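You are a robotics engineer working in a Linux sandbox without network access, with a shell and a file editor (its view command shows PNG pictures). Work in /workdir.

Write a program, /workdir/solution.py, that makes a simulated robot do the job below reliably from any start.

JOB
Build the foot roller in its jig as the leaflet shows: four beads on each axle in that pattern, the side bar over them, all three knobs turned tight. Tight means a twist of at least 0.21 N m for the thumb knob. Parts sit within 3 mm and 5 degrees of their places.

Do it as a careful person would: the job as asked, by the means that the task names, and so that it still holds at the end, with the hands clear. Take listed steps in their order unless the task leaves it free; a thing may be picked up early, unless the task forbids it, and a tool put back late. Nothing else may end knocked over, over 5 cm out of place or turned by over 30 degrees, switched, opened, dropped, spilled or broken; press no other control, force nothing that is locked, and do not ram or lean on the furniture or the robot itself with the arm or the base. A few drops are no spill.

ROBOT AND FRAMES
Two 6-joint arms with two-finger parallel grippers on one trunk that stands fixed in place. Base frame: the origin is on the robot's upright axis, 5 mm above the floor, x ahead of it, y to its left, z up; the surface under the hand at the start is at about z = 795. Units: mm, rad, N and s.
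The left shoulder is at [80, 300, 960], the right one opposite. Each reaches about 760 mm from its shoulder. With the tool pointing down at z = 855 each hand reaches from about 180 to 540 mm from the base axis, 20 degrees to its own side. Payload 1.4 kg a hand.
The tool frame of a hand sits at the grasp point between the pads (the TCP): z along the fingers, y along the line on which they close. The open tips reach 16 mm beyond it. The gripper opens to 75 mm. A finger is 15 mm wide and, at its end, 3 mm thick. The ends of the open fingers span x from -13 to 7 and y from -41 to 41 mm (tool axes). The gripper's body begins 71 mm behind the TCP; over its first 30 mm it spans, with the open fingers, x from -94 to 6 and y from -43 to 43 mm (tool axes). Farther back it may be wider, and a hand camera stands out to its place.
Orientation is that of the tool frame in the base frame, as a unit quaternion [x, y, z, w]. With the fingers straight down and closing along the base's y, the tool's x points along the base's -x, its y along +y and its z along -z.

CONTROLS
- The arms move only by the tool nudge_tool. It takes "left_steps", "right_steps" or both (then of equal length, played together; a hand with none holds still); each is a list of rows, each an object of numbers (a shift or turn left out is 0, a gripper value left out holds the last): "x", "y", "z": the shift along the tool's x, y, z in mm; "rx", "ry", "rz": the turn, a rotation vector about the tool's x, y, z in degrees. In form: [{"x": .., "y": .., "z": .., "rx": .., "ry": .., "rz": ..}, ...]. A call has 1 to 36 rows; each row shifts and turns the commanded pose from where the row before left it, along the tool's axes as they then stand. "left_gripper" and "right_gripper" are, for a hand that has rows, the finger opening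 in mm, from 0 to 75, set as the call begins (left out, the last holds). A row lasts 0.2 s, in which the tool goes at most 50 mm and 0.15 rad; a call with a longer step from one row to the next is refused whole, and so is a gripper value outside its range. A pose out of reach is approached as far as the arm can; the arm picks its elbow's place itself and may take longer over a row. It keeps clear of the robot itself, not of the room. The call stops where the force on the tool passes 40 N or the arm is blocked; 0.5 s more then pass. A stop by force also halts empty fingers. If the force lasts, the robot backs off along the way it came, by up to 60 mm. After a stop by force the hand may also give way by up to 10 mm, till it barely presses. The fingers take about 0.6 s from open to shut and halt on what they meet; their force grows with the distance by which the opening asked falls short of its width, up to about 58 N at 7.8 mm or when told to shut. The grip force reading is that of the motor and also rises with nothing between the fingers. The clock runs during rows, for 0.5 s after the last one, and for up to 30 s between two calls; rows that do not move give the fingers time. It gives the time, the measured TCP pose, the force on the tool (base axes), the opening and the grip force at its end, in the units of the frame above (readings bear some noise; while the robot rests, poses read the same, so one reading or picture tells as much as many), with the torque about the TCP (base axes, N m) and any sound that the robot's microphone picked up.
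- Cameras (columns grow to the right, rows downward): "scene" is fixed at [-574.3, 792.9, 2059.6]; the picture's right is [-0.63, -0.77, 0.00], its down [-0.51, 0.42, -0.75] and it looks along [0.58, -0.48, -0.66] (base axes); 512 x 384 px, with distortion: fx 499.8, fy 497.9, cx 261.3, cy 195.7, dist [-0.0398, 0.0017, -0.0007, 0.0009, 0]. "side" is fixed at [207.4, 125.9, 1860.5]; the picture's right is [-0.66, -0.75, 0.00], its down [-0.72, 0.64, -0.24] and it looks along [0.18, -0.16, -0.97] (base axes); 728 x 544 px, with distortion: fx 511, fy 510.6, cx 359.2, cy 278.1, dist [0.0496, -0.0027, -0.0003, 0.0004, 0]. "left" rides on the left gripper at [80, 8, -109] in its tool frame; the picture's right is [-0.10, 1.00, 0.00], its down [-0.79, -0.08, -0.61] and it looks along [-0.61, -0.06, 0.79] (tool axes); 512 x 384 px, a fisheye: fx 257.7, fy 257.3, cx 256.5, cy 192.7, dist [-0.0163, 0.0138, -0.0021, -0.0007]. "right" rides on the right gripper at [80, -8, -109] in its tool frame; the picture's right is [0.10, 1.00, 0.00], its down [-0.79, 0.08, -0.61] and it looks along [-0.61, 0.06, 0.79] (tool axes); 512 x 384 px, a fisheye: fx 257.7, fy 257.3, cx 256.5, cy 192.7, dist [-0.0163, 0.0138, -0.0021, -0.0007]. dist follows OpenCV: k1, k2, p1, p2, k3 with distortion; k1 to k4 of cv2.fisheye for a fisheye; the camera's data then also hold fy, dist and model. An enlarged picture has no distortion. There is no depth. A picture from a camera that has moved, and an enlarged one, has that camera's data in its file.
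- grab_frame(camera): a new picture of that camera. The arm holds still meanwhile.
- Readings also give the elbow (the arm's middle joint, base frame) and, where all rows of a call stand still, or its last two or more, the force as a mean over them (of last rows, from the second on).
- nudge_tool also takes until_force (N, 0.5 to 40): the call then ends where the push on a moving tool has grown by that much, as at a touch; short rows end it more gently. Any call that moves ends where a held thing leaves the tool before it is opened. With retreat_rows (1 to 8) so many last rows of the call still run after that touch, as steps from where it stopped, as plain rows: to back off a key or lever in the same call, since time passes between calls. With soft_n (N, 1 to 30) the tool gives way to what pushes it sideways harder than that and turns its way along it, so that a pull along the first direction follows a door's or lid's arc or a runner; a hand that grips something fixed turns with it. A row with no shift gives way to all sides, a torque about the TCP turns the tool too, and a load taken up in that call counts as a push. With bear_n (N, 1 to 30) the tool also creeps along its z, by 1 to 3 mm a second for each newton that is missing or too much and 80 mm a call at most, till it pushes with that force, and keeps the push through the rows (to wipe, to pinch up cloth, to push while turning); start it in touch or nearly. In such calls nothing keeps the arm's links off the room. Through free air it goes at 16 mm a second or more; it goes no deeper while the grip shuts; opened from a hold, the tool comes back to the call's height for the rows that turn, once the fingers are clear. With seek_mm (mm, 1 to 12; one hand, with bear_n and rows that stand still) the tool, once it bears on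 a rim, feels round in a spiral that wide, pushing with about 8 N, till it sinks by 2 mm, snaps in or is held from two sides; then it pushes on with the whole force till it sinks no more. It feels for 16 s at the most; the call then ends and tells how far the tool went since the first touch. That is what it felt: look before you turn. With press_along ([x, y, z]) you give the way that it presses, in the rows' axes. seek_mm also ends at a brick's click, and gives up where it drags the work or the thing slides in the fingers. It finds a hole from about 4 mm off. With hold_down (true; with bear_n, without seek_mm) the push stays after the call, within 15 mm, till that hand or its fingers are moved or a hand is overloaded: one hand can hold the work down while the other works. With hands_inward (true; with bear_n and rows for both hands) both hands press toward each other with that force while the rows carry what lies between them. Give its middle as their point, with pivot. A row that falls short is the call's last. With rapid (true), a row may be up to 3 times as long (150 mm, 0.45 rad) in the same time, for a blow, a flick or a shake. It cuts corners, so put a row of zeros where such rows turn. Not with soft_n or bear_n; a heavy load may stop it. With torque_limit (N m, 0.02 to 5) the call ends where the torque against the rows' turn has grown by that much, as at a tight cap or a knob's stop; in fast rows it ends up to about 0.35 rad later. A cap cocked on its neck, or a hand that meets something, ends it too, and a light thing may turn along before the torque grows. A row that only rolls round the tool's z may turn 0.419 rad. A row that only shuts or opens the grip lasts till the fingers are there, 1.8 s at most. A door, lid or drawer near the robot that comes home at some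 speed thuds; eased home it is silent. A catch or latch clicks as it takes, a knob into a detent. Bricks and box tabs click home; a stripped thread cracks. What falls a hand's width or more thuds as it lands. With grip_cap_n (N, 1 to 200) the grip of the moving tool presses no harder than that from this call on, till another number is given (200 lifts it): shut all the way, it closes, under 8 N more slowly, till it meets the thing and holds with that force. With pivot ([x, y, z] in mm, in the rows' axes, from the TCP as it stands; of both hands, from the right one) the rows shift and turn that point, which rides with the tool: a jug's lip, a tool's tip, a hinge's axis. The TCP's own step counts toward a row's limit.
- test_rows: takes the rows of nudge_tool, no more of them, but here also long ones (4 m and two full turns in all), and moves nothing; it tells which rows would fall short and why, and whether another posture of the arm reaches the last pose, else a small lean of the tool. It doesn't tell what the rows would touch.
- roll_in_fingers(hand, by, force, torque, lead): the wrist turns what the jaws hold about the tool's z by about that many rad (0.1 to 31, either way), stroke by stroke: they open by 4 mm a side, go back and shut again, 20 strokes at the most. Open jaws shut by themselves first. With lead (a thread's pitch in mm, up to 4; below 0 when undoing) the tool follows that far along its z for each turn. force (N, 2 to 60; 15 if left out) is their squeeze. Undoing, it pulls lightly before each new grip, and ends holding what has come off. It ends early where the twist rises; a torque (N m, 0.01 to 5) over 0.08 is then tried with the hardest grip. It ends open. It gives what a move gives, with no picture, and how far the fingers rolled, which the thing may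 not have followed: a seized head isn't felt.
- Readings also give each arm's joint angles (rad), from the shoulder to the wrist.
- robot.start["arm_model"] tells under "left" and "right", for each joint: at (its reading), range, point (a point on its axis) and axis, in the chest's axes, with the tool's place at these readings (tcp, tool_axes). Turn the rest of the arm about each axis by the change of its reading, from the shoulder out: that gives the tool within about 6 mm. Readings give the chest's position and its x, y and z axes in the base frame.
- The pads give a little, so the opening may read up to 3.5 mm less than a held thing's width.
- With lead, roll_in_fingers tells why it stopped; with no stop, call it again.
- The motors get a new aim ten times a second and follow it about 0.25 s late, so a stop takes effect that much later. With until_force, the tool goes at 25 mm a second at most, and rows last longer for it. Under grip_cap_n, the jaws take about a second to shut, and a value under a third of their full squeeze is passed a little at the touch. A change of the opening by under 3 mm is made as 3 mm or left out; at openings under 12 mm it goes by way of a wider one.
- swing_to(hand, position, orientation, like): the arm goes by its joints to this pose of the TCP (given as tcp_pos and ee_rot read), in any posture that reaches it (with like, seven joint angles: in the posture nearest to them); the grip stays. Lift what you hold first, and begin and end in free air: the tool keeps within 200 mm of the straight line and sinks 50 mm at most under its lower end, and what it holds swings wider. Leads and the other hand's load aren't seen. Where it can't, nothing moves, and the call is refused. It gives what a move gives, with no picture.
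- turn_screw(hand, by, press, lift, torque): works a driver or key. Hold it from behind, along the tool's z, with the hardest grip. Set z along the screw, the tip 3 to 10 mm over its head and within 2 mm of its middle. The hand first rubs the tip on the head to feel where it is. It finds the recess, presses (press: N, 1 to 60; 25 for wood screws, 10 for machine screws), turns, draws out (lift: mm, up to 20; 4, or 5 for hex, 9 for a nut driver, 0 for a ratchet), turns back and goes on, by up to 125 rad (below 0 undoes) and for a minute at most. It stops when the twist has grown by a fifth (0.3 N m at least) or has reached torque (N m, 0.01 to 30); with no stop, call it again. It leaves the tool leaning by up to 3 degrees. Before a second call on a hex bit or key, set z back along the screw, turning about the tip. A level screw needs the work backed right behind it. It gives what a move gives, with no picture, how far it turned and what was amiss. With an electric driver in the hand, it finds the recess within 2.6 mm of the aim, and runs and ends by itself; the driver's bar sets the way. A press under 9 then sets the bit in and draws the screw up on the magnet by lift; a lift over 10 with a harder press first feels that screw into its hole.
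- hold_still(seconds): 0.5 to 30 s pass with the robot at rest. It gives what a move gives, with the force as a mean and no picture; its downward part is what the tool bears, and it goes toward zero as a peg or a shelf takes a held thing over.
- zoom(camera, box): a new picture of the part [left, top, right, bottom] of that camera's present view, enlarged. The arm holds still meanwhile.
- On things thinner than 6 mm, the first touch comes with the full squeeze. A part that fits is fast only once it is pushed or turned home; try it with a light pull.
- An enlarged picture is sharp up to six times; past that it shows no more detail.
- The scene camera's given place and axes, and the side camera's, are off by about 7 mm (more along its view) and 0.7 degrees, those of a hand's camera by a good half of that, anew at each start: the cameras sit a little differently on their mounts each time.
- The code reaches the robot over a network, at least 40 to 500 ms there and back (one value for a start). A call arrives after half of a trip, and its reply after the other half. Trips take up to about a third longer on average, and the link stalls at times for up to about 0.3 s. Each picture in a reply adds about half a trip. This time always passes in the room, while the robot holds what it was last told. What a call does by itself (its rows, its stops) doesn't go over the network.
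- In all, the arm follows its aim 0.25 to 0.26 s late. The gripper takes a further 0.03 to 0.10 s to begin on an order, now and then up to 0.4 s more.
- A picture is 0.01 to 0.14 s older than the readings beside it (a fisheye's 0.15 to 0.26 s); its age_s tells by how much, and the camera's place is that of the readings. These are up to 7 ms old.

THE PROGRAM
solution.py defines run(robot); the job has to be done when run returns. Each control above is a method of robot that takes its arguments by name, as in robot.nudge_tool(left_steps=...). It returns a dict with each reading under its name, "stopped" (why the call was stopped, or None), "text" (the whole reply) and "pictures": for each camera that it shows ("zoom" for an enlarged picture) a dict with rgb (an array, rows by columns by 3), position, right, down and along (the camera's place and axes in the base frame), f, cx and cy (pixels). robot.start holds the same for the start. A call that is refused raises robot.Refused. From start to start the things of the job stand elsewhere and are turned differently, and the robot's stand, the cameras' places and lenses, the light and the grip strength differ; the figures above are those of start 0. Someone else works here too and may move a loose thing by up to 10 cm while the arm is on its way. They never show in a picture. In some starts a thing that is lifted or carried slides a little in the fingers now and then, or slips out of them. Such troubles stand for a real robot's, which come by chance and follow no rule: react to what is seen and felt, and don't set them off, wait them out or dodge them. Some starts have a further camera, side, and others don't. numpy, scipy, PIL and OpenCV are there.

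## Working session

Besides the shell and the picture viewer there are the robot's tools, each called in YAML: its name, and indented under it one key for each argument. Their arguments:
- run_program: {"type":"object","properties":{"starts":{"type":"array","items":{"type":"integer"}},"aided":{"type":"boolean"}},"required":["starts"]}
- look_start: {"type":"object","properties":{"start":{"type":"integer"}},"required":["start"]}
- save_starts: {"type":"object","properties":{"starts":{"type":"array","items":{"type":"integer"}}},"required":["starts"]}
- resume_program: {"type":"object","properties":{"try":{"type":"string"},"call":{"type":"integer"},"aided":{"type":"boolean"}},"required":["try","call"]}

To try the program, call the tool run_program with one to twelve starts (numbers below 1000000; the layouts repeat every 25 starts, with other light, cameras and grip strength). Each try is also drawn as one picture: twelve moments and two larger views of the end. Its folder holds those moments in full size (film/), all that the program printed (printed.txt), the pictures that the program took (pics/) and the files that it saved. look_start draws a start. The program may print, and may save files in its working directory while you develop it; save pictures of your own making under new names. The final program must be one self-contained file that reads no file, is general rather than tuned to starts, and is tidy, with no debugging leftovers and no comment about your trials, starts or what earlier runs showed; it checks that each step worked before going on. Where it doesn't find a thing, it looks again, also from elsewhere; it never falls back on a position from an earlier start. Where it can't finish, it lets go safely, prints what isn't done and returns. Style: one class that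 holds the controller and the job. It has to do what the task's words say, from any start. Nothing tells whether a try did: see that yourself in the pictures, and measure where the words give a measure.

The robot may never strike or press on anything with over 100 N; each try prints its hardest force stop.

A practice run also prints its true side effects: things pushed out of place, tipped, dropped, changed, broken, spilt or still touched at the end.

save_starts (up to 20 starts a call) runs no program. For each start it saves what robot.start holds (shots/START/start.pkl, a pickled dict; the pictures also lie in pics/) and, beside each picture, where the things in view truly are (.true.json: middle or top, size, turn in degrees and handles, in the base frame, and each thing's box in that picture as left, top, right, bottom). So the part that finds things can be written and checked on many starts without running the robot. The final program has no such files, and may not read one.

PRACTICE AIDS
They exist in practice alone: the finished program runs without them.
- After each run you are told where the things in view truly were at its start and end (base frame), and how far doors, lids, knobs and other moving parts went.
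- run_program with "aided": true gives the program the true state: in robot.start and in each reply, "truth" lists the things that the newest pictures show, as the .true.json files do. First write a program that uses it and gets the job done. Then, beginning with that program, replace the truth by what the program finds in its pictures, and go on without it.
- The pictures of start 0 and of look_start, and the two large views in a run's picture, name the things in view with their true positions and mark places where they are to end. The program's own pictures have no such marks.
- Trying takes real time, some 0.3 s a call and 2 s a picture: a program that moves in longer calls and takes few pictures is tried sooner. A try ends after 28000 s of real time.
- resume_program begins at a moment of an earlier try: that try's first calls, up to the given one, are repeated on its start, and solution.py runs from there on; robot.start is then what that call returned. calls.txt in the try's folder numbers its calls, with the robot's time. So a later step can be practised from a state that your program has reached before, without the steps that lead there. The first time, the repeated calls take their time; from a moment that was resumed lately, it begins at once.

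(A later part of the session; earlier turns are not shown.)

```bash
cd /workdir && cat src/f_job.py
```

```text
# ---------------------------------------------------------------- the job

# Where the left hand looks from at first (x, y, height over the table, heading, lean); the right one mirrors it.
SURVEY = [(330, 420, 155, 20, -10), (330, 300, 135, 70, -15), (480, 340, 125, 60, 0), (500, 330, 125, 0, 15),
          (505, 330, 125, -85, 0), (440, 320, 135, -60, -10), (300, 300, 135, 0, -15), (300, 160, 135, -80, -10),
          (290, 150, 145, -10, -10), (300, 60, 155, 0, 0), (360, 90, 215, -35, 40), (490, 70, 245, 15, 45),
          (480, 120, 245, -75, 45), (480, 130, 300, -15, 42), (565, 230, 215, -5, 28), (390, 200, 205, -15, 20),
          (330, 360, 190, -30, 20)]
TABLE_GUESS = 795
# How far a started knob still has to go down its thread, at 1 mm a turn.
THREAD = 5.6
# The leaflet's steps: each part, and its seat along the frame and over the lower bar.
LAYERS = [(SMOOTH, GROOVED), (GROOVED, KNOBBLY), (GROOVED, KNOBBLY), (SMOOTH, GROOVED)]
STEPS = ([(outer if x else middle, x, 13 + 26 * level)
          for level, (middle, outer) in enumerate(LAYERS) for x in sorted(AXLES, key=abs)]
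         + [(BAR, 0, SHOULDER + 8)] + [(KNOB, x, SHOULDER + 27.5) for x in sorted(AXLES, key=abs)])


class FootRollerJob:
    """Drives the two arms and builds the roller.

    A LookupError means that something is not where it was thought to be: the step begins again with a new look.
    A RuntimeError ends the job.
    """

    def __init__(self, robot):
        self.robot, self.reply = robot, robot.start
        self.arms = [make_arm(robot.start, name) for name in ("left", "right")]
        self.lenses = robot.start["pictures"]
        self.things, self.built, self.doubted, self.close_views = [], [], [], []
        self.chance = np.random.default_rng(0)
        self.frame = self.clutter = None

    # ------------------------------------------------------------ moving

    def note(self, reply):
        self.reply = reply
        for arm in self.arms:
            joints = read_joints(arm, reply)
            arm.slack = np.clip(arm.slack + (joints - arm.joints) / 0.0026, -1, 1)
            arm.joints, arm.gap = joints, reply[arm.name + "_finger_gap"]

    def play(self, arm, aims, gap=None, **options):
        """Sends joint aims as rows; tells whether they all ran."""
        if gap is not None:
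            options[arm.name + "_gripper"] = float(gap)
        rows = []
        for goal in np.clip(aims, *(arm.limits + [0.004, -0.004]).T):
            for arm.aim in between(arm, arm.aim, goal, 46):
                command = chain(arm, arm.aim)[0]
                step, arm.command = inv(arm.command) @ command, command
                values = np.r_[step[:3, 3], rotvec(step[:3, :3]) / DEG].tolist()
                rows.append(dict(zip(("x", "y", "z", "rx", "ry", "rz"), values)))
        for first in range(0, len(rows), 36):
            self.note(self.robot.nudge_tool(**{arm.name + "_steps": rows[first:first + 36]}, **options))
            cut_short = self.reply["stopped"] or "out of reach" in self.reply["text"]
            if cut_short:
                self.anchor(arm)
            if arm.load and arm.gap < 10:
                lost, arm.load = arm.load, None
                raise LookupError(f"the {lost.shape.name} left the fingers")
            if cut_short:
                return False
        return True

    def anchor(self, arm):
        """Sets the arm's command anew where the arm is, as rows count from a command that a stop leaves unknown."""
        arm.aim = aim_for(arm, arm.joints, 0)
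        arm.command = chain(arm, arm.aim)[0]
        self.note(self.robot.swing_to(hand=arm.name, position=arm.command[:3, 3].tolist(),
                                      orientation=Rotation.from_matrix(arm.command[:3, :3]).as_quat().tolist(),
                                      like=list(self.reply[arm.name + "_joint angles"])))

    def relax(self, arm, rows=1, **options):
        """Stays, and no longer pushes against anything."""
        return self.play(arm, [aim_for(arm, arm.joints, 0)] * rows, **options)

    def partner(self, arm):
        return self.arms[arm is self.arms[0]]

    def room(self, arm=None, without=None):
        """What an arm has to keep clear of."""
        things = [thing for thing in self.things + self.built + [self.frame] if thing is not without]
        points = [apply(thing.pose, thing.shape.skin) for thing in things] + [self.clutter]
        points += [PEDESTAL + each.base * [1, 1, 0] for each in self.arms]
        if arm:
            other = self.partner(arm)
            forearm = apply(shoulder_seat(other), np.linspace(*chain(other, other.joints)[1][2:4], 8))
            points += [apply(tool_pose(other), HAND_SKIN)] + [forearm + 35 * way for way in (EX, -EX, EY, -EY, -EZ)]
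        return Record(things=things, points=np.vstack(points), frame=self.frame, load=arm and arm.load)

    def travel(self, arm, goal, gap=None):
        """Goes over whatever is in the way to a posture."""
        for _ in range(3):
            stops = route(self.room(arm), arm, goal, max(arm.gap, gap or 0))
            path, way, aims = [arm.joints], np.zeros(6), []
            for i, stop in enumerate(stops):
                path += between(arm, path[-1], stop, 40 if i < len(stops) - 3 else 18)
            for last, q in zip(path, path[1:]):
                way = np.clip(way + (q - last) / 0.01, -1, 1)
                aims.append(aim_for(arm, q, way))
            if self.play(arm, aims + 3 * aims[-1:], gap):
                self.anchor(arm)
                return
        raise RuntimeError(f"the {arm.name} arm is stopped on its way")

    def park(self, arm):
        if norm(arm.joints - arm.stations[-1]) > 0.1:
            self.travel(arm, arm.stations[-1])

    def glide(self, arm, goal, pace, pivot=(0, 0, 0), press=0.0, rest=2, **options):
        """Takes a point of the tool straight to where it is in the goal pose, so many mm a row."""
        handle = rigid(shift=pivot)
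        start = tool_pose(arm) @ handle
        step = difference(goal @ handle, start)
        aims, last, way = [], arm.joints, np.zeros(6)
        for part in np.linspace(0, 1, int(max(norm(step[3:]), 150 * norm(step[:3])) / pace) + 2)[1:]:
            q = motor_joints(arm, stepped(start, part * step) @ inv(handle), arm.slack)
            way, last = np.clip(way + (q - last) / 0.003, -1, 1), q
            aims.append(aim_for(arm, q + arm.faults[3] * abs(way) * (np.sign(way) - arm.slack), way, press))
        return self.play(arm, aims + aims[-1:] * rest, **options)

    def settle(self, arm, goal, tolerance, pivot=(0, 0, 0), tries=10):
        """Inches toward a pose until the turn and a point's shift are within tolerance; tells whether they are."""
        handle, kick = rigid(shift=pivot), np.full(6, 1.3)
        for left in range(tries, -1, -1):
            miss = difference(goal @ handle, tool_pose(arm) @ handle) / tolerance
            if abs(miss).max() < 1 or not left:
                return abs(miss).max() < 1
            start = arm.joints
            effects = joint_effects(arm, start, apply(chain(arm, start)[0], pivot)) / np.c_[tolerance]
            step = trim_step(effects, miss)
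            way = np.sign(step)
            step += arm.faults[3] * abs(way) * (way - arm.slack)
            idle = 0.3 * arm.slack * (way == 0)
            if not self.play(arm, [aim_for(arm, start + step, way * push + idle) for push in (kick, 0.9)]):
                return False
            kick = np.where(way * (arm.joints - start) < 0.3 * abs(step), kick + 0.25, kick)
            kick = np.where(way * (arm.joints - start) > abs(step) + 0.003, kick - 0.2, kick)

    def sink(self, arm, depth, pace=3, **options):
        """Lowers the hand from the shoulder alone, which keeps it true sideways; gives how far it went."""
        start, height = arm.joints, tool_pose(arm)[2, 3]
        shoulder = np.eye(6)[1]
        turn = -depth / joint_effects(arm, start, chain(arm, start)[0][:3, 3])[5, 1]
        turns = np.linspace(0, turn, int(abs(depth) / pace) + 2).tolist() + [turn]
        self.play(arm, [aim_for(arm, start + part * shoulder, np.sign(turn) * shoulder) for part in turns], **options)
        return height - tool_pose(arm)[2, 3]

    # ------------------------------------------------------------ looking

    def look(self, arm, point=None, radius=30):
        """A view from an arm's camera: the wide one, or one enlarged round a point."""
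        if point is None:
            picture = self.robot.grab_frame(camera=arm.name)["pictures"][arm.name]
        else:
            wide = make_view(self.lenses[arm.name], arm)
            half = np.clip(wide.focal[0] * np.arctan(radius / norm(point - wide.pose[:3, 3])), 43, 170)
            middle = np.clip(project(wide, point), half, np.array(wide.rgb.shape[1::-1]) - 1 - half)
            box = np.r_[middle - half, middle + half].astype(int).tolist()
            picture = self.robot.zoom(camera=arm.name, box=box)["pictures"]["zoom"]
        view = make_view(picture, arm)
        view.tones = tones_of(view.rgb, 0.6 if point is None else 1.1)
        view.open = np.pad(np.ones_like(view.rgb[4:-4, 4:-4, 0]), 4)
        view.hands = [(tool_pose(each), each.gap) for each in self.arms]
        return view

    def wide_view(self, arm):
        view = self.look(arm)
        mask_hand(view, camera_seat(arm), 2.5 if self.frame else 6)
        return view

    def first_tour(self, change):
        """Wide views of the table from places that are safe before anything is known."""
        views = []
        for arm in self.arms:
            for station in arm.stations:
                self.play(arm, [station + [0.06 * change * arm.side, 0, 0, 0, 0, 0.25 * change]] * 6)
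                views.append(self.wide_view(arm))
        return views

    def tour(self):
        """Wide views of the table, each time from somewhat different places."""
        views, self.close_views = self.close_views, []
        for arm in self.arms:
            self.park_both()
            for station in arm.stations:
                station = np.clip(station + self.chance.uniform(-0.06, 0.06, 6), *arm.limits.T)
                if clearance(self.room(arm), arm, station, 0) > 25:
                    self.travel(arm, station, 0)
                    views.append(self.wide_view(arm))
        return views

    def survey(self):
        """Calibrates the arms on what they see of the table, and finds the frame and the parts."""
        for arm in self.arms:
            arm.stations = [solve_joints(arm, rigid(tool_turn(heading * DEG * arm.side, lean * DEG),
                                                    [x, y * arm.side, TABLE_GUESS + z]))
                            for x, y, z, heading, lean in SURVEY]
            self.play(arm, [solve_joints(arm, shifted(arm.command, [-30, 20 * arm.side, 80]))], gap=0)
        taken = []
        for change in (0, 1, -1):
            taken += self.first_tour(change)
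            spots, miss = calibrate(self.arms, taken)
            level = table_frame(spots, TABLE_GUESS)
            views = [Record(**vars(view) | dict(pose=level @ view.pose, hands=[])) for view in taken]
            for arm, view in product(self.arms, views):
                if view.hand == arm.name:
                    mask_hand(view, camera_seat(arm), 2.5)
            frame = find_frame(views)
            if miss < 0.003 and frame and frame.score > 0.33:
                break
        else:
            raise RuntimeError("the jig with the axles isn't found")
        for arm in self.arms:
            arm.level = level
        self.frame = levelled(frame)
        self.find_parts(views)
        self.clutter = find_clutter(apply(level, spots), self.frame, self.things)

    def find_parts(self, views):
        """Takes the likeliest finds for the parts that are still to be built in."""
        for view in views:
            mask_things(view, self.built)
        finds = find_small_parts(views, self.frame) + find_bars(views)
        missing = self.sort_out(finds, views, 0.42)
        for shape, kinds in ((GROOVED, (GROOVED, KNOBBLY, SMOOTH)), (KNOB, (KNOB,))):
            if any(kind.name in missing for kind in kinds):
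                finds += find_strays(views, self.frame, self.things + self.built + [self.frame], shape)
        self.sort_out(finds, views, 0.25)

    def credit(self, place):
        """How much a find counts: less far from the board, and less where a close look has shown nothing."""
        return (np.interp(on_board(self.frame, place), [-250, -40], [0.75, 1])
                * 0.85 ** sum(norm(place - other) < 10 for other in self.doubted))

    def sort_out(self, finds, views, least):
        """Keeps as many finds of each kind as are needed, of those that score enough; names what is missing."""
        finds = [Record(shape=find.shape, pose=find.pose, score=find.score * self.credit(find.pose[:3, 3])) for find in finds]
        missing, self.things = [shape.name for shape, _, _ in STEPS[len(self.built):]], []
        for find in distinct([find for find in finds if find.score > least and plausible(find, views, self.frame)]):
            if find.shape.name in missing:
                missing.remove(find.shape.name)
                self.things.append(levelled(find))
        return missing

    def post_lookout(self, way):
        """Brings the free hand's camera to where it sees the work from the side."""
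        other = self.partner(way.arm)
        tools = [shifted(way.goal, height * EZ) @ rigid(rot(-EZ * turn)) @ way.grip
                 for height in (way.top, way.lowest) for turn in np.arange(0, way.sweep + 0.3, 0.4)]
        post = vantage(self.room(other), other, apply(way.goal, (way.top / 2 - 8) * EZ),
                       np.vstack([apply(tool, HAND_SKIN) for tool in tools]), heading_of(tools[0]))
        self.travel(other, other.stations[-1] if post is None else post)

    def anchors(self):
        return [self.frame] + [thing for thing in self.built if thing.shape is BAR or thing.shape is KNOB]

    def see_load(self, arm, at_frame=True):
        """Finds how the part lies in the fingers and gives its pose; at the frame, by both cameras against it."""
        tool, shape = tool_pose(arm), arm.load.shape
        pose = tool @ arm.load.pose
        views = [self.look(eye, pose[:3, 3] - 10 * EZ, shape.span + 10) for eye in (self.arms if at_frame else [arm])]
        terms = dict(views=views, spread=[0.03, 0.1, 0.03, 3, 2, 3], axes=tool[:3, :3], others=self.built,
                     anchors=self.anchors() if at_frame else ())
        fits = [fit(Record(shape=shape, pose=pose), **terms)]
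        fits += [fit(Record(shape=shape, pose=shifted(pose, 2.5 * way)), reaches=(3, 2, 2, 1.5, 1, 0.7), **terms)
                 for way in (0, EZ, -EZ, heading_of(tool), -heading_of(tool))]
        found = max(fits, key=lambda each: each.score - 0.012 * norm((each.pose - pose)[:3, 3]))
        if found.score < 0.4:
            slides = [rigid(rot(EY * turn), (x, 0, z)) for turn in (-0.3, 0, 0.3)
                      for x, z in ((0, 0), (-7, 0), (7, 0), (0, -7), (0, 7))]
            found = best_fit(shape, [tool @ slide @ inv(tool) @ found.pose for slide in slides], **terms)
        if found.score < 0.25:
            raise LookupError(f"the {shape.name} can't be made out in the fingers")
        arm.load.pose = inv(tool) @ found.pose
        return found.pose

    def height_of(self, part):
        """How far over its seat a part is seen on its axle; infinite if it isn't seen near it."""
        views = [self.look(arm, part.pose[:3, 3], part.shape.span + 20) for arm in self.arms]
        found = best_fit(part.shape, [shifted(part.pose, z * EZ) for z in (0, 5)], views, [0.01, 0.01, 0.003, 0.4, 0.4, 4],
                         (5, 4, 3, 2, 1.5, 1, 0.7), others=self.built, anchors=self.anchors())
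        return (found.pose - part.pose)[2, 3] if found.score > 0.21 else np.inf

    def on_axle(self, part):
        """Whether a part is seen on its seat, or a knob on its thread: from here, or else from farther off."""
        limit = 7.2 if part.shape is KNOB else 3
        if abs(self.height_of(part)) < limit:
            return True
        self.park_both()
        return abs(self.height_of(part)) < limit

    # ------------------------------------------------------------ handling

    def park_both(self):
        for arm in sorted(self.arms, key=lambda arm: norm(arm.joints - arm.stations[-1])):
            self.park(arm)

    def take(self, grasp):
        """Picks a loose thing up, after a close look at it."""
        arm, thing, shape = grasp.arm, grasp.thing, grasp.thing.shape
        self.park(self.partner(arm))
        self.travel(arm, motor_joints(arm, shifted(grasp.tool, HOVER * grasp.up)), grasp.gap)
        view = self.look(arm, thing.pose[:3, 3], shape.span + 5)
        found = best_fit(shape, [thing.pose] + comb(shape, [thing.pose], level_shifts(16), [view]), [view],
                         [0.02, 0.02, 0.03, 4, 4, 1.5], others=self.room(without=thing).things)
        if found.score < 0.3 or norm((found.pose - thing.pose)[:3, 3]) > 12:
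            self.doubted.append(thing.pose[:3, 3])
            self.close_views = [view]
            raise LookupError(f"the {shape.name} isn't where it was seen")
        tool = found.pose @ inv(thing.pose) @ grasp.tool
        self.glide(arm, tool, 8)
        self.settle(arm, tool, [0.035] * 3 + [1.5] * 3)
        self.relax(arm, 7, gap=0, grip_cap_n=shape.squeeze)
        if abs(arm.gap + 1 - grasp.width) > 4:
            self.release(arm, grasp.gap, HOVER * grasp.up)
            raise LookupError(f"the fingers missed the {shape.name}")
        arm.load = Record(shape=shape, pose=inv(tool_pose(arm)) @ found.pose, origin=grasp)
        if arm.load.pose[2, 2] > 0 and shape is not KNOB:
            arm.load.pose = arm.load.pose @ FLIP
        self.things = [other for other in self.things if other is not thing]
        self.glide(arm, shifted(tool, HOVER * grasp.up), 8, rest=3)
        self.see_load(arm, at_frame=False)

    def release(self, arm, gap, retreat):
        arm.load = None
        self.relax(arm, 4, gap=gap)
        self.glide(arm, shifted(tool_pose(arm), retreat), 8)

    def set_down(self, grasp):
        """Puts the held part on the table where a grasp has it."""
        arm = grasp.arm
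        grasp = grasp_of(self.room(), arm, grasp.thing, inv(arm.load.pose)) or grasp
        self.travel(arm, motor_joints(arm, shifted(grasp.tool, HOVER * grasp.up)))
        self.glide(arm, shifted(grasp.tool, 4 * EZ), 6)
        self.settle(arm, shifted(grasp.tool, 4 * EZ), [0.035] * 3 + [3, 3, 2])
        self.sink(arm, 7)
        self.release(arm, grasp.gap, HOVER * grasp.up)
        self.things.append(grasp.thing)

    def best_grasp(self, things, ways, tight):
        """The best grasp of any of the things that suits one of the ways down the axle."""
        options = []
        for thing in things:
            room = self.room(without=thing)
            for way in ways:
                if grasp := grasp_of(room, way.arm, thing, way.grip, tight):
                    grasp.merit += way.merit
                    options.append(grasp)
        return best_of(options)

    def next_move(self, shape, ways):
        """A lift that suits one of the ways; or else a lift and a drop that free such a part, or move a neighbour."""
        stock = [thing for thing in self.things if thing.shape is shape]
        crowd = [thing for thing in self.things for each in stock
                 if thing is not each and thing_distance(each, apply(thing.pose, thing.shape.skin)).min() < 45]
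        easy = [way for way in ways if way.merit > best_of(ways).merit - 5]
        for tight, usable in ((False, easy), (False, ways), (True, ways)):
            if grasp := self.best_grasp(stock, usable, tight):
                return Record(lift=grasp, drop=None)
            for things, aims in ((stock, usable), (crowd if usable is ways else [], [])):
                if move := best_of(move for thing in things
                                   for move in moves(self.room(without=thing), self.arms, thing, aims, tight)):
                    return move
        raise LookupError(f"no {shape.name} is seen where a hand can take it")

    def fetch(self, part):
        """Picks up a part so that it can go on its seat; gives the arm that holds it."""
        ways = holds(self.room(), self.arms, part)
        if not ways:
            raise RuntimeError(f"no hand reaches the seat of the {part.shape.name}")
        for _ in range(6):
            move = self.next_move(part.shape, ways)
            self.take(move.lift)
            if not move.drop:
                return move.lift.arm
            self.set_down(move.drop)
            if move.drop.thing.pose[2, 2] < 0.99:
                self.find_parts(self.tour())
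        raise LookupError(f"the {part.shape.name} doesn't come to lie as it is needed")

    def line_up(self, arm, goal, rounds):
        """Brings the held part to a pose at the frame, by what both cameras see."""
        shape = arm.load.shape
        for _ in range(rounds):
            self.see_load(arm)
            before = arm.joints
            self.settle(arm, goal @ inv(arm.load.pose), shape.tolerance, apply(arm.load.pose, -shape.foot * EZ), 15)
            if arm.joints is before:
                return

    def stir(self, arm, goal):
        """Rubs the held part lightly round a pose until it drops."""
        height = tool_pose(arm)[2, 3]
        for i, radius in enumerate(np.linspace(0, 3.5, 9)):
            step = np.r_[0.004 * radius * (-1) ** i * EZ, radius * rot(1.7 * i * EZ)[:, 0]]
            self.glide(arm, stepped(goal, step) @ inv(arm.load.pose), 2, press=2.5, rest=0)
            if tool_pose(arm)[2, 3] < height - 7:
                return

    def enter(self, arm, way, gate):
        """Gets the held part past the height at which it could come to rest on the axle."""
        shape = arm.load.shape

        def through():
            return (self.see_load(arm) - way.goal)[2, 3] < gate - (1 if shape is KNOB else 5)

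        for again, ahead in enumerate((0, 0, 1.5, -1.5, 0)):
            goal = shifted(way.goal, (gate + 4) * EZ + ahead * heading_of(tool_pose(arm)))
            self.line_up(arm, goal, 4 if again or shape is BAR or shape is KNOB else 1)
            self.sink(arm, 16, 2)
            if through():
                return
            if shape is not KNOB:
                self.stir(arm, shifted(way.goal, (gate - 2) * EZ))
                if through():
                    return
            self.glide(arm, shifted(way.goal, (gate + 9) * EZ) @ inv(arm.load.pose), 3)
        raise LookupError(f"the {shape.name} doesn't go on its axle")

    def mount(self, part):
        """Fetches a part, puts it on its axle and lets go of it; a knob is started on its thread."""
        arm, shape = self.fetch(part), part.shape
        way = descent(self.room(), arm, part, inv(arm.load.pose))
        if not way:
            raise LookupError(f"the {shape.name} lies too far askew in the fingers")

        def tool_at(height):
            return shifted(way.goal, height * EZ) @ inv(arm.load.pose)

        self.travel(arm, motor_joints(arm, tool_at(way.top + 9)))
        self.post_lookout(way)
        self.anchor(arm)
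        self.enter(arm, way, way.top)
        if shape is KNOB:
            self.twist(arm, way, way.sweep, press=2)
            self.release(arm, shape.width + 14, 12 * EZ)
            return
        if shape is not BAR:
            shoulder = way.top - (STUD_TOP - SHOULDER)
            self.glide(arm, tool_at(shoulder + 7), 4)
            self.enter(arm, way, shoulder)
        for press in (0.5, 2, 4):
            left = (shifted(part.pose, way.lowest * EZ) - tool_pose(arm) @ arm.load.pose)[:3, 3]
            if left[2] < -3:
                self.glide(arm, shifted(tool_pose(arm), left), 4, press=press)
        self.release(arm, shape.width + 10, (way.top + 9 - way.lowest) * EZ)

    def twist(self, arm, way, angle, press=1):
        """Turns the hand clockwise about an axle; gives the torque against it."""
        tool = tool_pose(arm)
        goal = way.goal @ rigid(rot(-EZ * angle), -EZ * angle / (2 * np.pi)) @ inv(way.goal) @ tool
        self.glide(arm, goal, 15, apply(inv(tool) @ way.goal, 10 * EZ), press)
        return self.reply[arm.name + "_ft_torque"][2]

    def tighten(self, part):
        """Turns a started knob down, stroke by stroke, until it twice resists firmly."""
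        way = stroke(self.room(), self.arms, part)
        arm, wide, height, free, firm = way.arm, KNOB.width + 14, THREAD, [], 0
        self.things.append(Record(shape=KNOB, pose=shifted(part.pose, height * EZ)))
        self.park(self.partner(arm))
        self.travel(arm, motor_joints(arm, shifted(way.goal, (way.top + 9) * EZ) @ way.grip), wide)
        self.things.pop()
        for count in range(1, 70):
            start = shifted(way.goal, max(height, 0) * EZ) @ way.grip
            self.glide(arm, start, 17, 5 * EZ)
            self.settle(arm, start, [0.04, 0.04, 0.15, 1.5, 1.5, 2], 5 * EZ)
            self.relax(arm, 4, gap=0, grip_cap_n=KNOB.squeeze)
            if abs(arm.gap - KNOB.width) > 5:
                self.release(arm, wide, 12 * EZ)
                raise LookupError("the thumb knob has left its thread")
            pieces, limit = 1 if height > 0.9 else int(way.sweep / 0.35), np.median(free or [0.1]) + 0.4
            for _ in range(pieces):
                torque = self.twist(arm, way, way.sweep / pieces)
                firm = firm + 1 if torque > limit else firm
                if torque > limit:
                    break
                free.append(torque)
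                height -= way.sweep / pieces / (2 * np.pi)
            else:
                firm = 0
            self.relax(arm, 3, gap=wide)
            if firm == 2:
                self.glide(arm, shifted(tool_pose(arm), (way.top + 9) * EZ), 8)
                if 1.5 < self.height_of(part) < way.top:
                    raise RuntimeError("the thumb knob jams before it is down")
                return
            if count % 5 == 0:
                seen = self.height_of(part)
                height = seen if seen < way.top else height
        raise RuntimeError("the thumb knob doesn't get tight")

    def let_go(self):
        """Puts back what a hand still holds, and draws both hands back."""
        for arm in self.arms:
            if arm.load:
                try:
                    self.glide(arm, shifted(tool_pose(arm), 30 * EZ), 6)
                    self.set_down(arm.load.origin)
                except LookupError as trouble:
                    print(f"While letting go, {trouble}.")
        self.park_both()

    def attempt(self, action, part):
        try:
            action(part)
            return True
        except LookupError as trouble:
            print(f"Looking again, as {trouble}.")
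            self.let_go()
            return False

    def add(self, part):
        """Does one step of the leaflet."""
        for _ in range(6):
            self.attempt(self.mount, part)
            if self.on_axle(part) and (part.shape is not KNOB or self.attempt(self.tighten, part)):
                self.built.append(part)
                return
            self.find_parts(self.tour())
        raise RuntimeError(f"the {part.shape.name} could not be put in its place")

    def build(self):
        try:
            self.survey()
            for shape, x, z in STEPS[len(self.built):]:
                self.add(Record(shape=shape, pose=self.frame.pose @ rigid(shift=(x, 0, z))))
            self.park_both()
            print("The foot roller is built and its three knobs are tight.")
        except (RuntimeError, self.robot.Refused) as trouble:
            print(f"Not done, as {trouble}. Still missing:", ", ".join(step[0].name for step in STEPS[len(self.built):]))
            if self.frame:
                with suppress(RuntimeError, self.robot.Refused):
                    self.let_go()


def run(robot):
    FootRollerJob(robot).build()
```

```bash
cd /workdir && cat src/e_plan.py
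```

```text
# ---------------------------------------------------------------- planning

LEANS = (0, 15, 30, 35, 40, 45, 50, 55, 60, 65)
HOVER = 55
# How far each joint usually lands from where a small step should take it.
JOINT_SCATTER = np.array([1.6, 4, 6, 4, 3, 3]) / 1000


def clearance(room, arm, q, gap):
    """How far the hand, its load and the forearm stay from everything in the room."""
    pose, joints, _ = chain(arm, true_joints(arm, q, np.zeros(6)))
    seat = shoulder_seat(arm)
    tool = seat @ pose
    local = apply(inv(tool), room.points[norm(room.points - apply(tool, -70 * EZ)) < 220])
    least = np.minimum(finger_distance(local, gap), body_distance(local) - 3).min(initial=60)
    if room.load:
        least = min(least, thing_distance(room.load, local).min(initial=60))
    body = apply(tool, hand_outline(gap)[8:])
    links = apply(seat, np.vstack([np.linspace(joints[2], joints[3], 9), joints[4]]))
    tall = room.points[room.points[:, 2] > links[:, 2].min() - 70][::4]
    return min(least, np.min(body[:, 2] - floor_at(room.frame, body)) - 2, norm(tall[:, None] - links).min(initial=200) - 42)


def posture_cost(arm, q):
    """Grows as joints near their limits, as the arm straightens and as it reaches across."""
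    return 20 * np.sum(np.maximum(0.25 - joint_room(arm, q), 0)) + 0.7 * (abs(q[4]) + abs(q[5])) + 4 * max(abs(q[0]) - 0.8, 0)


def grip_at(shape, lean):
    """Where the tool is, in a part's own axes, when it holds the part."""
    turn = tool_turn(0, lean * DEG)
    return rigid(turn, shape.waist * EZ - 5 * turn[:, 2])


def all_grips(shape):
    """Grips across the width at any lean and, for a small part, the one across its two ends."""
    reach = 180 if shape is KNOB else 90
    grips = [grip_at(shape, lean) for lean in range(-reach, reach, 10)]
    return grips if shape is BAR else grips + [rigid(rot(EX * np.pi / 2), 5 * EY)]


def best_of(options):
    return max(options, key=lambda option: option.merit, default=None)


def grasp_of(room, arm, thing, grip, tight=False):
    """The best pose in which an arm can take a thing with that grip, or set it down; None if there is none.

    In a tight place the fingers open less, grip higher up and may brush what is beside the thing.
    """
    shape, options = thing.shape, []
    width = shape.width if abs(grip[2, 1]) < 0.7 else 2 * shape.foot
    gap, least_rise, margin = (width + 9, 4, -1) if tight else (width + 14, 0, 2)
    for tool in thing.pose @ np.array(shape.turns) @ grip:
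        if tool[2, 2] > -0.2 or abs(tool[2, 1]) > 0.55:
            continue
        up, tips = unit(EZ - tool[2, 1] * tool[:3, 1]), apply(tool, hand_outline(gap)[:8])
        rise = max(np.max(floor_at(room.frame, tips) + 3.5 - tips[:, 2]) / up[2], least_rise)
        tool, spare = shifted(tool, rise * up), 12
        for height in (0, 20, HOVER):
            q = posture_for(arm, shifted(tool, height * up)) if rise < shape.leeway else None
            spare = -9 if q is None else min(spare, clearance(room, arm, q, gap))
            if spare < margin:
                break
        else:
            options.append(Record(arm=arm, thing=thing, grip=grip, tool=tool, up=up, width=width, gap=gap,
                                  merit=spare - 0.7 * rise - 8 * abs(tool[2, 1]) - posture_cost(arm, q)))
    return best_of(options)


def heading_of(tool):
    return unit(np.cross(tool[:3, 1], EZ))


def goals_of(part, grip):
    """The poses in which a part may come down its axle, and what speaks against each.

    The bar may come with its far end raised, which takes less reach; it levels out on the studs.
    """
    for goal, pitch in product(part.pose @ np.array(part.shape.turns[:len(SPINS)]),
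                               range(0, 14, 2) if part.shape is BAR else [0]):
        hinge = rigid(shift=goal[:3, 3] + AXLES[0] * heading_of(goal @ grip) - part.shape.foot * EZ)
        yield hinge @ rigid(rot(-pitch * DEG * (goal @ grip)[:3, 1])) @ inv(hinge) @ goal, 1.5 * pitch


def descents(room, arm, part, grip):
    """For each goal of a held part, the way down its axle and how low it gets; None where there is no way."""
    shape, ways = part.shape, []
    top = room.frame.pose[2, 3] + STUD_TOP + shape.foot - part.pose[2, 3]
    needed = np.clip(top - 44, 0, 57)
    lookout = unit((part.pose[:3, 3] - arm.base * [1, -1, 1]) * [1, 1, 0])
    for goal, drawback in goals_of(part, grip):
        lowest, strain = np.inf, 0
        for height in np.linspace(top + 9, 0, int(top / 9) + 2):
            q = posture_for(arm, shifted(goal, height * EZ) @ grip)
            spare = -1 if q is None else clearance(room, arm, q, shape.width + 10)
            if spare < 3:
                break
            lowest, strain = height, max(strain, posture_cost(arm, q) + (height >= needed) * max(8 - spare, 0))
        drawback += 6 * (heading_of(goal @ grip) @ lookout) ** 2 + 15 * max(grip[2, 2] + 0.72, 0) + (lowest / 24) ** 2
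        ways.append(Record(arm=arm, grip=grip, goal=goal, top=top, lowest=lowest, sweep=0, strain=strain,
                           merit=-strain - drawback) if lowest <= needed else None)
    return ways


def sweeps(ways, steps):
    """Those of a knob's ways from which the hand can turn on clockwise by so many steps."""
    for first in range(len(ways)):
        stretch = (ways + ways)[first:first + steps + 1]
        if all(stretch):
            way, strain = stretch[0], max(each.strain for each in stretch)
            yield Record(**vars(way) | dict(sweep=steps * SPIN, strain=strain, merit=way.merit + way.strain - strain))


def descent(room, arm, part, grip):
    ways = descents(room, arm, part, grip)
    return best_of(sweeps(ways, 7) if part.shape is KNOB else filter(None, ways))


def holds(room, arms, part):
    """For each arm and grip that can bring a part to its seat, the best way down."""
    return list(filter(None, (descent(room, arm, part, grip_at(part.shape, lean))
                              for arm in arms for lean in LEANS)))


def stroke(room, arms, part):
    """The way to turn a knob that gets far at a time without strain."""
    strokes = [way for arm in arms for lean in (30, 40, 50, 55)
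               for ways in [descents(room, arm, part, grip_at(KNOB, lean))]
               for steps in range(4, 15) for way in sweeps(ways, steps)]
    return max(strokes, key=lambda way: way.sweep / SPIN - 1.5 * way.strain)


def free_spots(room, arm, count):
    """Spots on the board that are far from everything and in easy reach."""
    spots = GROUND[::20, ::20][on_board(room.frame, GROUND[::20, ::20]) > 40] + BOARD * EZ
    free = np.minimum(norm(spots[:, None, :2] - room.points[::5, :2]).min(axis=1), 80)
    return spots[np.argsort(0.15 * abs(norm((spots - arm.base)[:, :2]) - 380) - free)[:count]]


def moves(room, arms, thing, ways, tight):
    """Ways to put a thing down elsewhere; best where it stands upright and can be taken in one of the ways."""
    shape, options = thing.shape, []
    lifts = [list(filter(None, (grasp_of(room, arm, thing, grip, tight) for grip in all_grips(shape)))) for arm in arms]
    for tilt in shape.tilts:
        for own in filter(None, lifts):
            for spot in free_spots(room, own[0].arm, 30 if shape is BAR else 4):
                for rest, spin in product(lying_at(shape, spot, [tilt], 8), SPINS[:18 if shape is BAR else 1:3]):
                    place = Record(shape=shape, pose=rest @ spin)
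                    if thing_distance(place, room.points).min() > 12:
                        options += moves_to(room, place, own, ways)
        if any(move.helps for move in options):
            break
    return options


def moves_to(room, place, lifts, ways):
    pairs = [(lift, drop) for lift in lifts if (drop := grasp_of(room, lift.arm, place, lift.grip))]
    rest = place.pose
    if 0.85 < rest[2, 2] < 0.99:
        rest = rigid(shift=(*rest[:2, 3], BOARD + place.shape.foot))
    onward = [grasp.merit + way.merit for way in ways
              if pairs and (grasp := grasp_of(room, way.arm, Record(shape=place.shape, pose=rest), way.grip))]
    gain = max(onward, default=-100) + 20 * rest[2, 2]
    return [Record(lift=lift, drop=drop, helps=bool(onward or not ways), merit=2 * lift.merit + drop.merit + gain)
            for lift, drop in pairs]


def between(arm, start, goal, reach):
    """Postures from start to goal, so close that the tool goes about that far from one to the next."""
    poses = [chain(arm, q)[0] for q in np.linspace(start, goal, 5)]
    steps = 4 * np.array([difference(a, b) for a, b in zip(poses, poses[1:])])
    count = max(333 * norm(steps[:, :3]).max(), norm(steps[:, 3:]).max()) / reach
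    return list(np.linspace(start, goal, int(count) + 2)[1:])


def route(room, arm, goal, gap):
    """Postures that lead to a goal: well clear of everything, no higher than need be and without tipping the load."""
    direct = [arm.joints] + between(arm, arm.joints, goal, 25)
    poses = [chain(arm, q)[0] for q in direct]
    ends = [(poses[i], clearance(room, arm, direct[i], gap)) for i in (0, -1)]
    levels = [end[2, 3] for end, _ in ends]
    heights = np.unique(np.r_[levels, np.arange(min(levels), 340 - arm.level[2, 3], 25)])
    places, postures, costs = [], [], []
    for i, (pose, upright) in enumerate(zip(poses, unit(np.linspace(poses[0][2, :3], poses[-1][2, :3], len(poses))))):
        tipped = pose[:3, :3] @ upright
        turn = rot(unit(np.cross(tipped, EZ)) * angle_between(tipped, EZ)) @ pose[:3, :3]
        wanted = min([25] + [spare - 3 + 0.4 * norm((pose - end)[:2, 3]) for end, spare in ends])
        for j, height in enumerate(heights):
            q = solve_joints(arm, rigid(turn, (*pose[:2, 3], height)))
            places.append((i, j))
            postures.append(np.clip(q, *arm.limits.T))
            costs.append(max(wanted - clearance(room, arm, postures[-1], gap), 0) ** 2 / 10
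                         + 10 * max(0.03 - joint_room(arm, q).min(), 0) + (height - heights[0]) / 5000 + 0.001)
    places, postures = np.array(places), np.array(postures)
    links = (norm(places[:, None] - places) < 1.5) * (norm(postures[:, None] - postures) + costs)
    first, last = np.searchsorted(heights, levels) + [0, len(places) - len(heights)]
    onward = sparse.csgraph.dijkstra(links, indices=last, return_predecessors=True)[1]
    path = [first]
    while path[-1] != last:
        path.append(onward[path[-1]])
    return postures[path[1:]]


def trim_step(effects, miss):
    """The joint step that best removes a small miss; as joints stick and slip, few of them take part."""
    options = []
    for used in product((0, 1), repeat=6):
        part = effects * used
        step = np.linalg.solve(part.T @ part + 100 * np.eye(6), part.T @ miss)
        options.append((10 * np.sum((miss - part @ step) ** 4) + np.sum((part * JOINT_SCATTER) ** 2), step))
    return min(options[1:], key=lambda each: each[0])[1]


def vantage(room, arm, point, blockers, rival):
    """A posture from which an arm's camera sees a point past the blockers, across a rival line of sight."""
    options = []
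    seat = camera_seat(arm)
    for heading, lean, aside, away in product(range(-120, 121, 20), (0, 15, 30, 45, 60), (-0.5, 0, 0.5),
                                              (220, 280, 340, 400)):
        turn = tool_turn(heading * DEG, lean * DEG)
        sight = turn @ seat[:3, :3] @ unit(np.array([aside, -0.33, 1]))
        q = posture_for(arm, rigid(turn, point - away * sight - turn @ seat[:3, 3]), margin=0.1)
        if q is not None:
            level = unit(sight * [1, 1, 0])
            poor = 10 * (level @ rival) ** 2 + 6 * (level @ room.frame.pose[:3, 0]) ** 8 + abs(lean - 40) / 20
            options.append((away / 60 + poor + posture_cost(arm, q) / 2, q, sight))
    for _, q, sight in sorted(options, key=lambda each: each[0]):
        ray = point - sight * np.c_[70:200:10]
        apart = norm(blockers[:, None] - apply(true_pose(arm, q, arm.slack), HAND_SKIN)).min()
        if apart > 70 and norm(blockers[:, None] - ray).min() > 18 and clearance(room, arm, q, 0) > 40:
            return q
    return None
```

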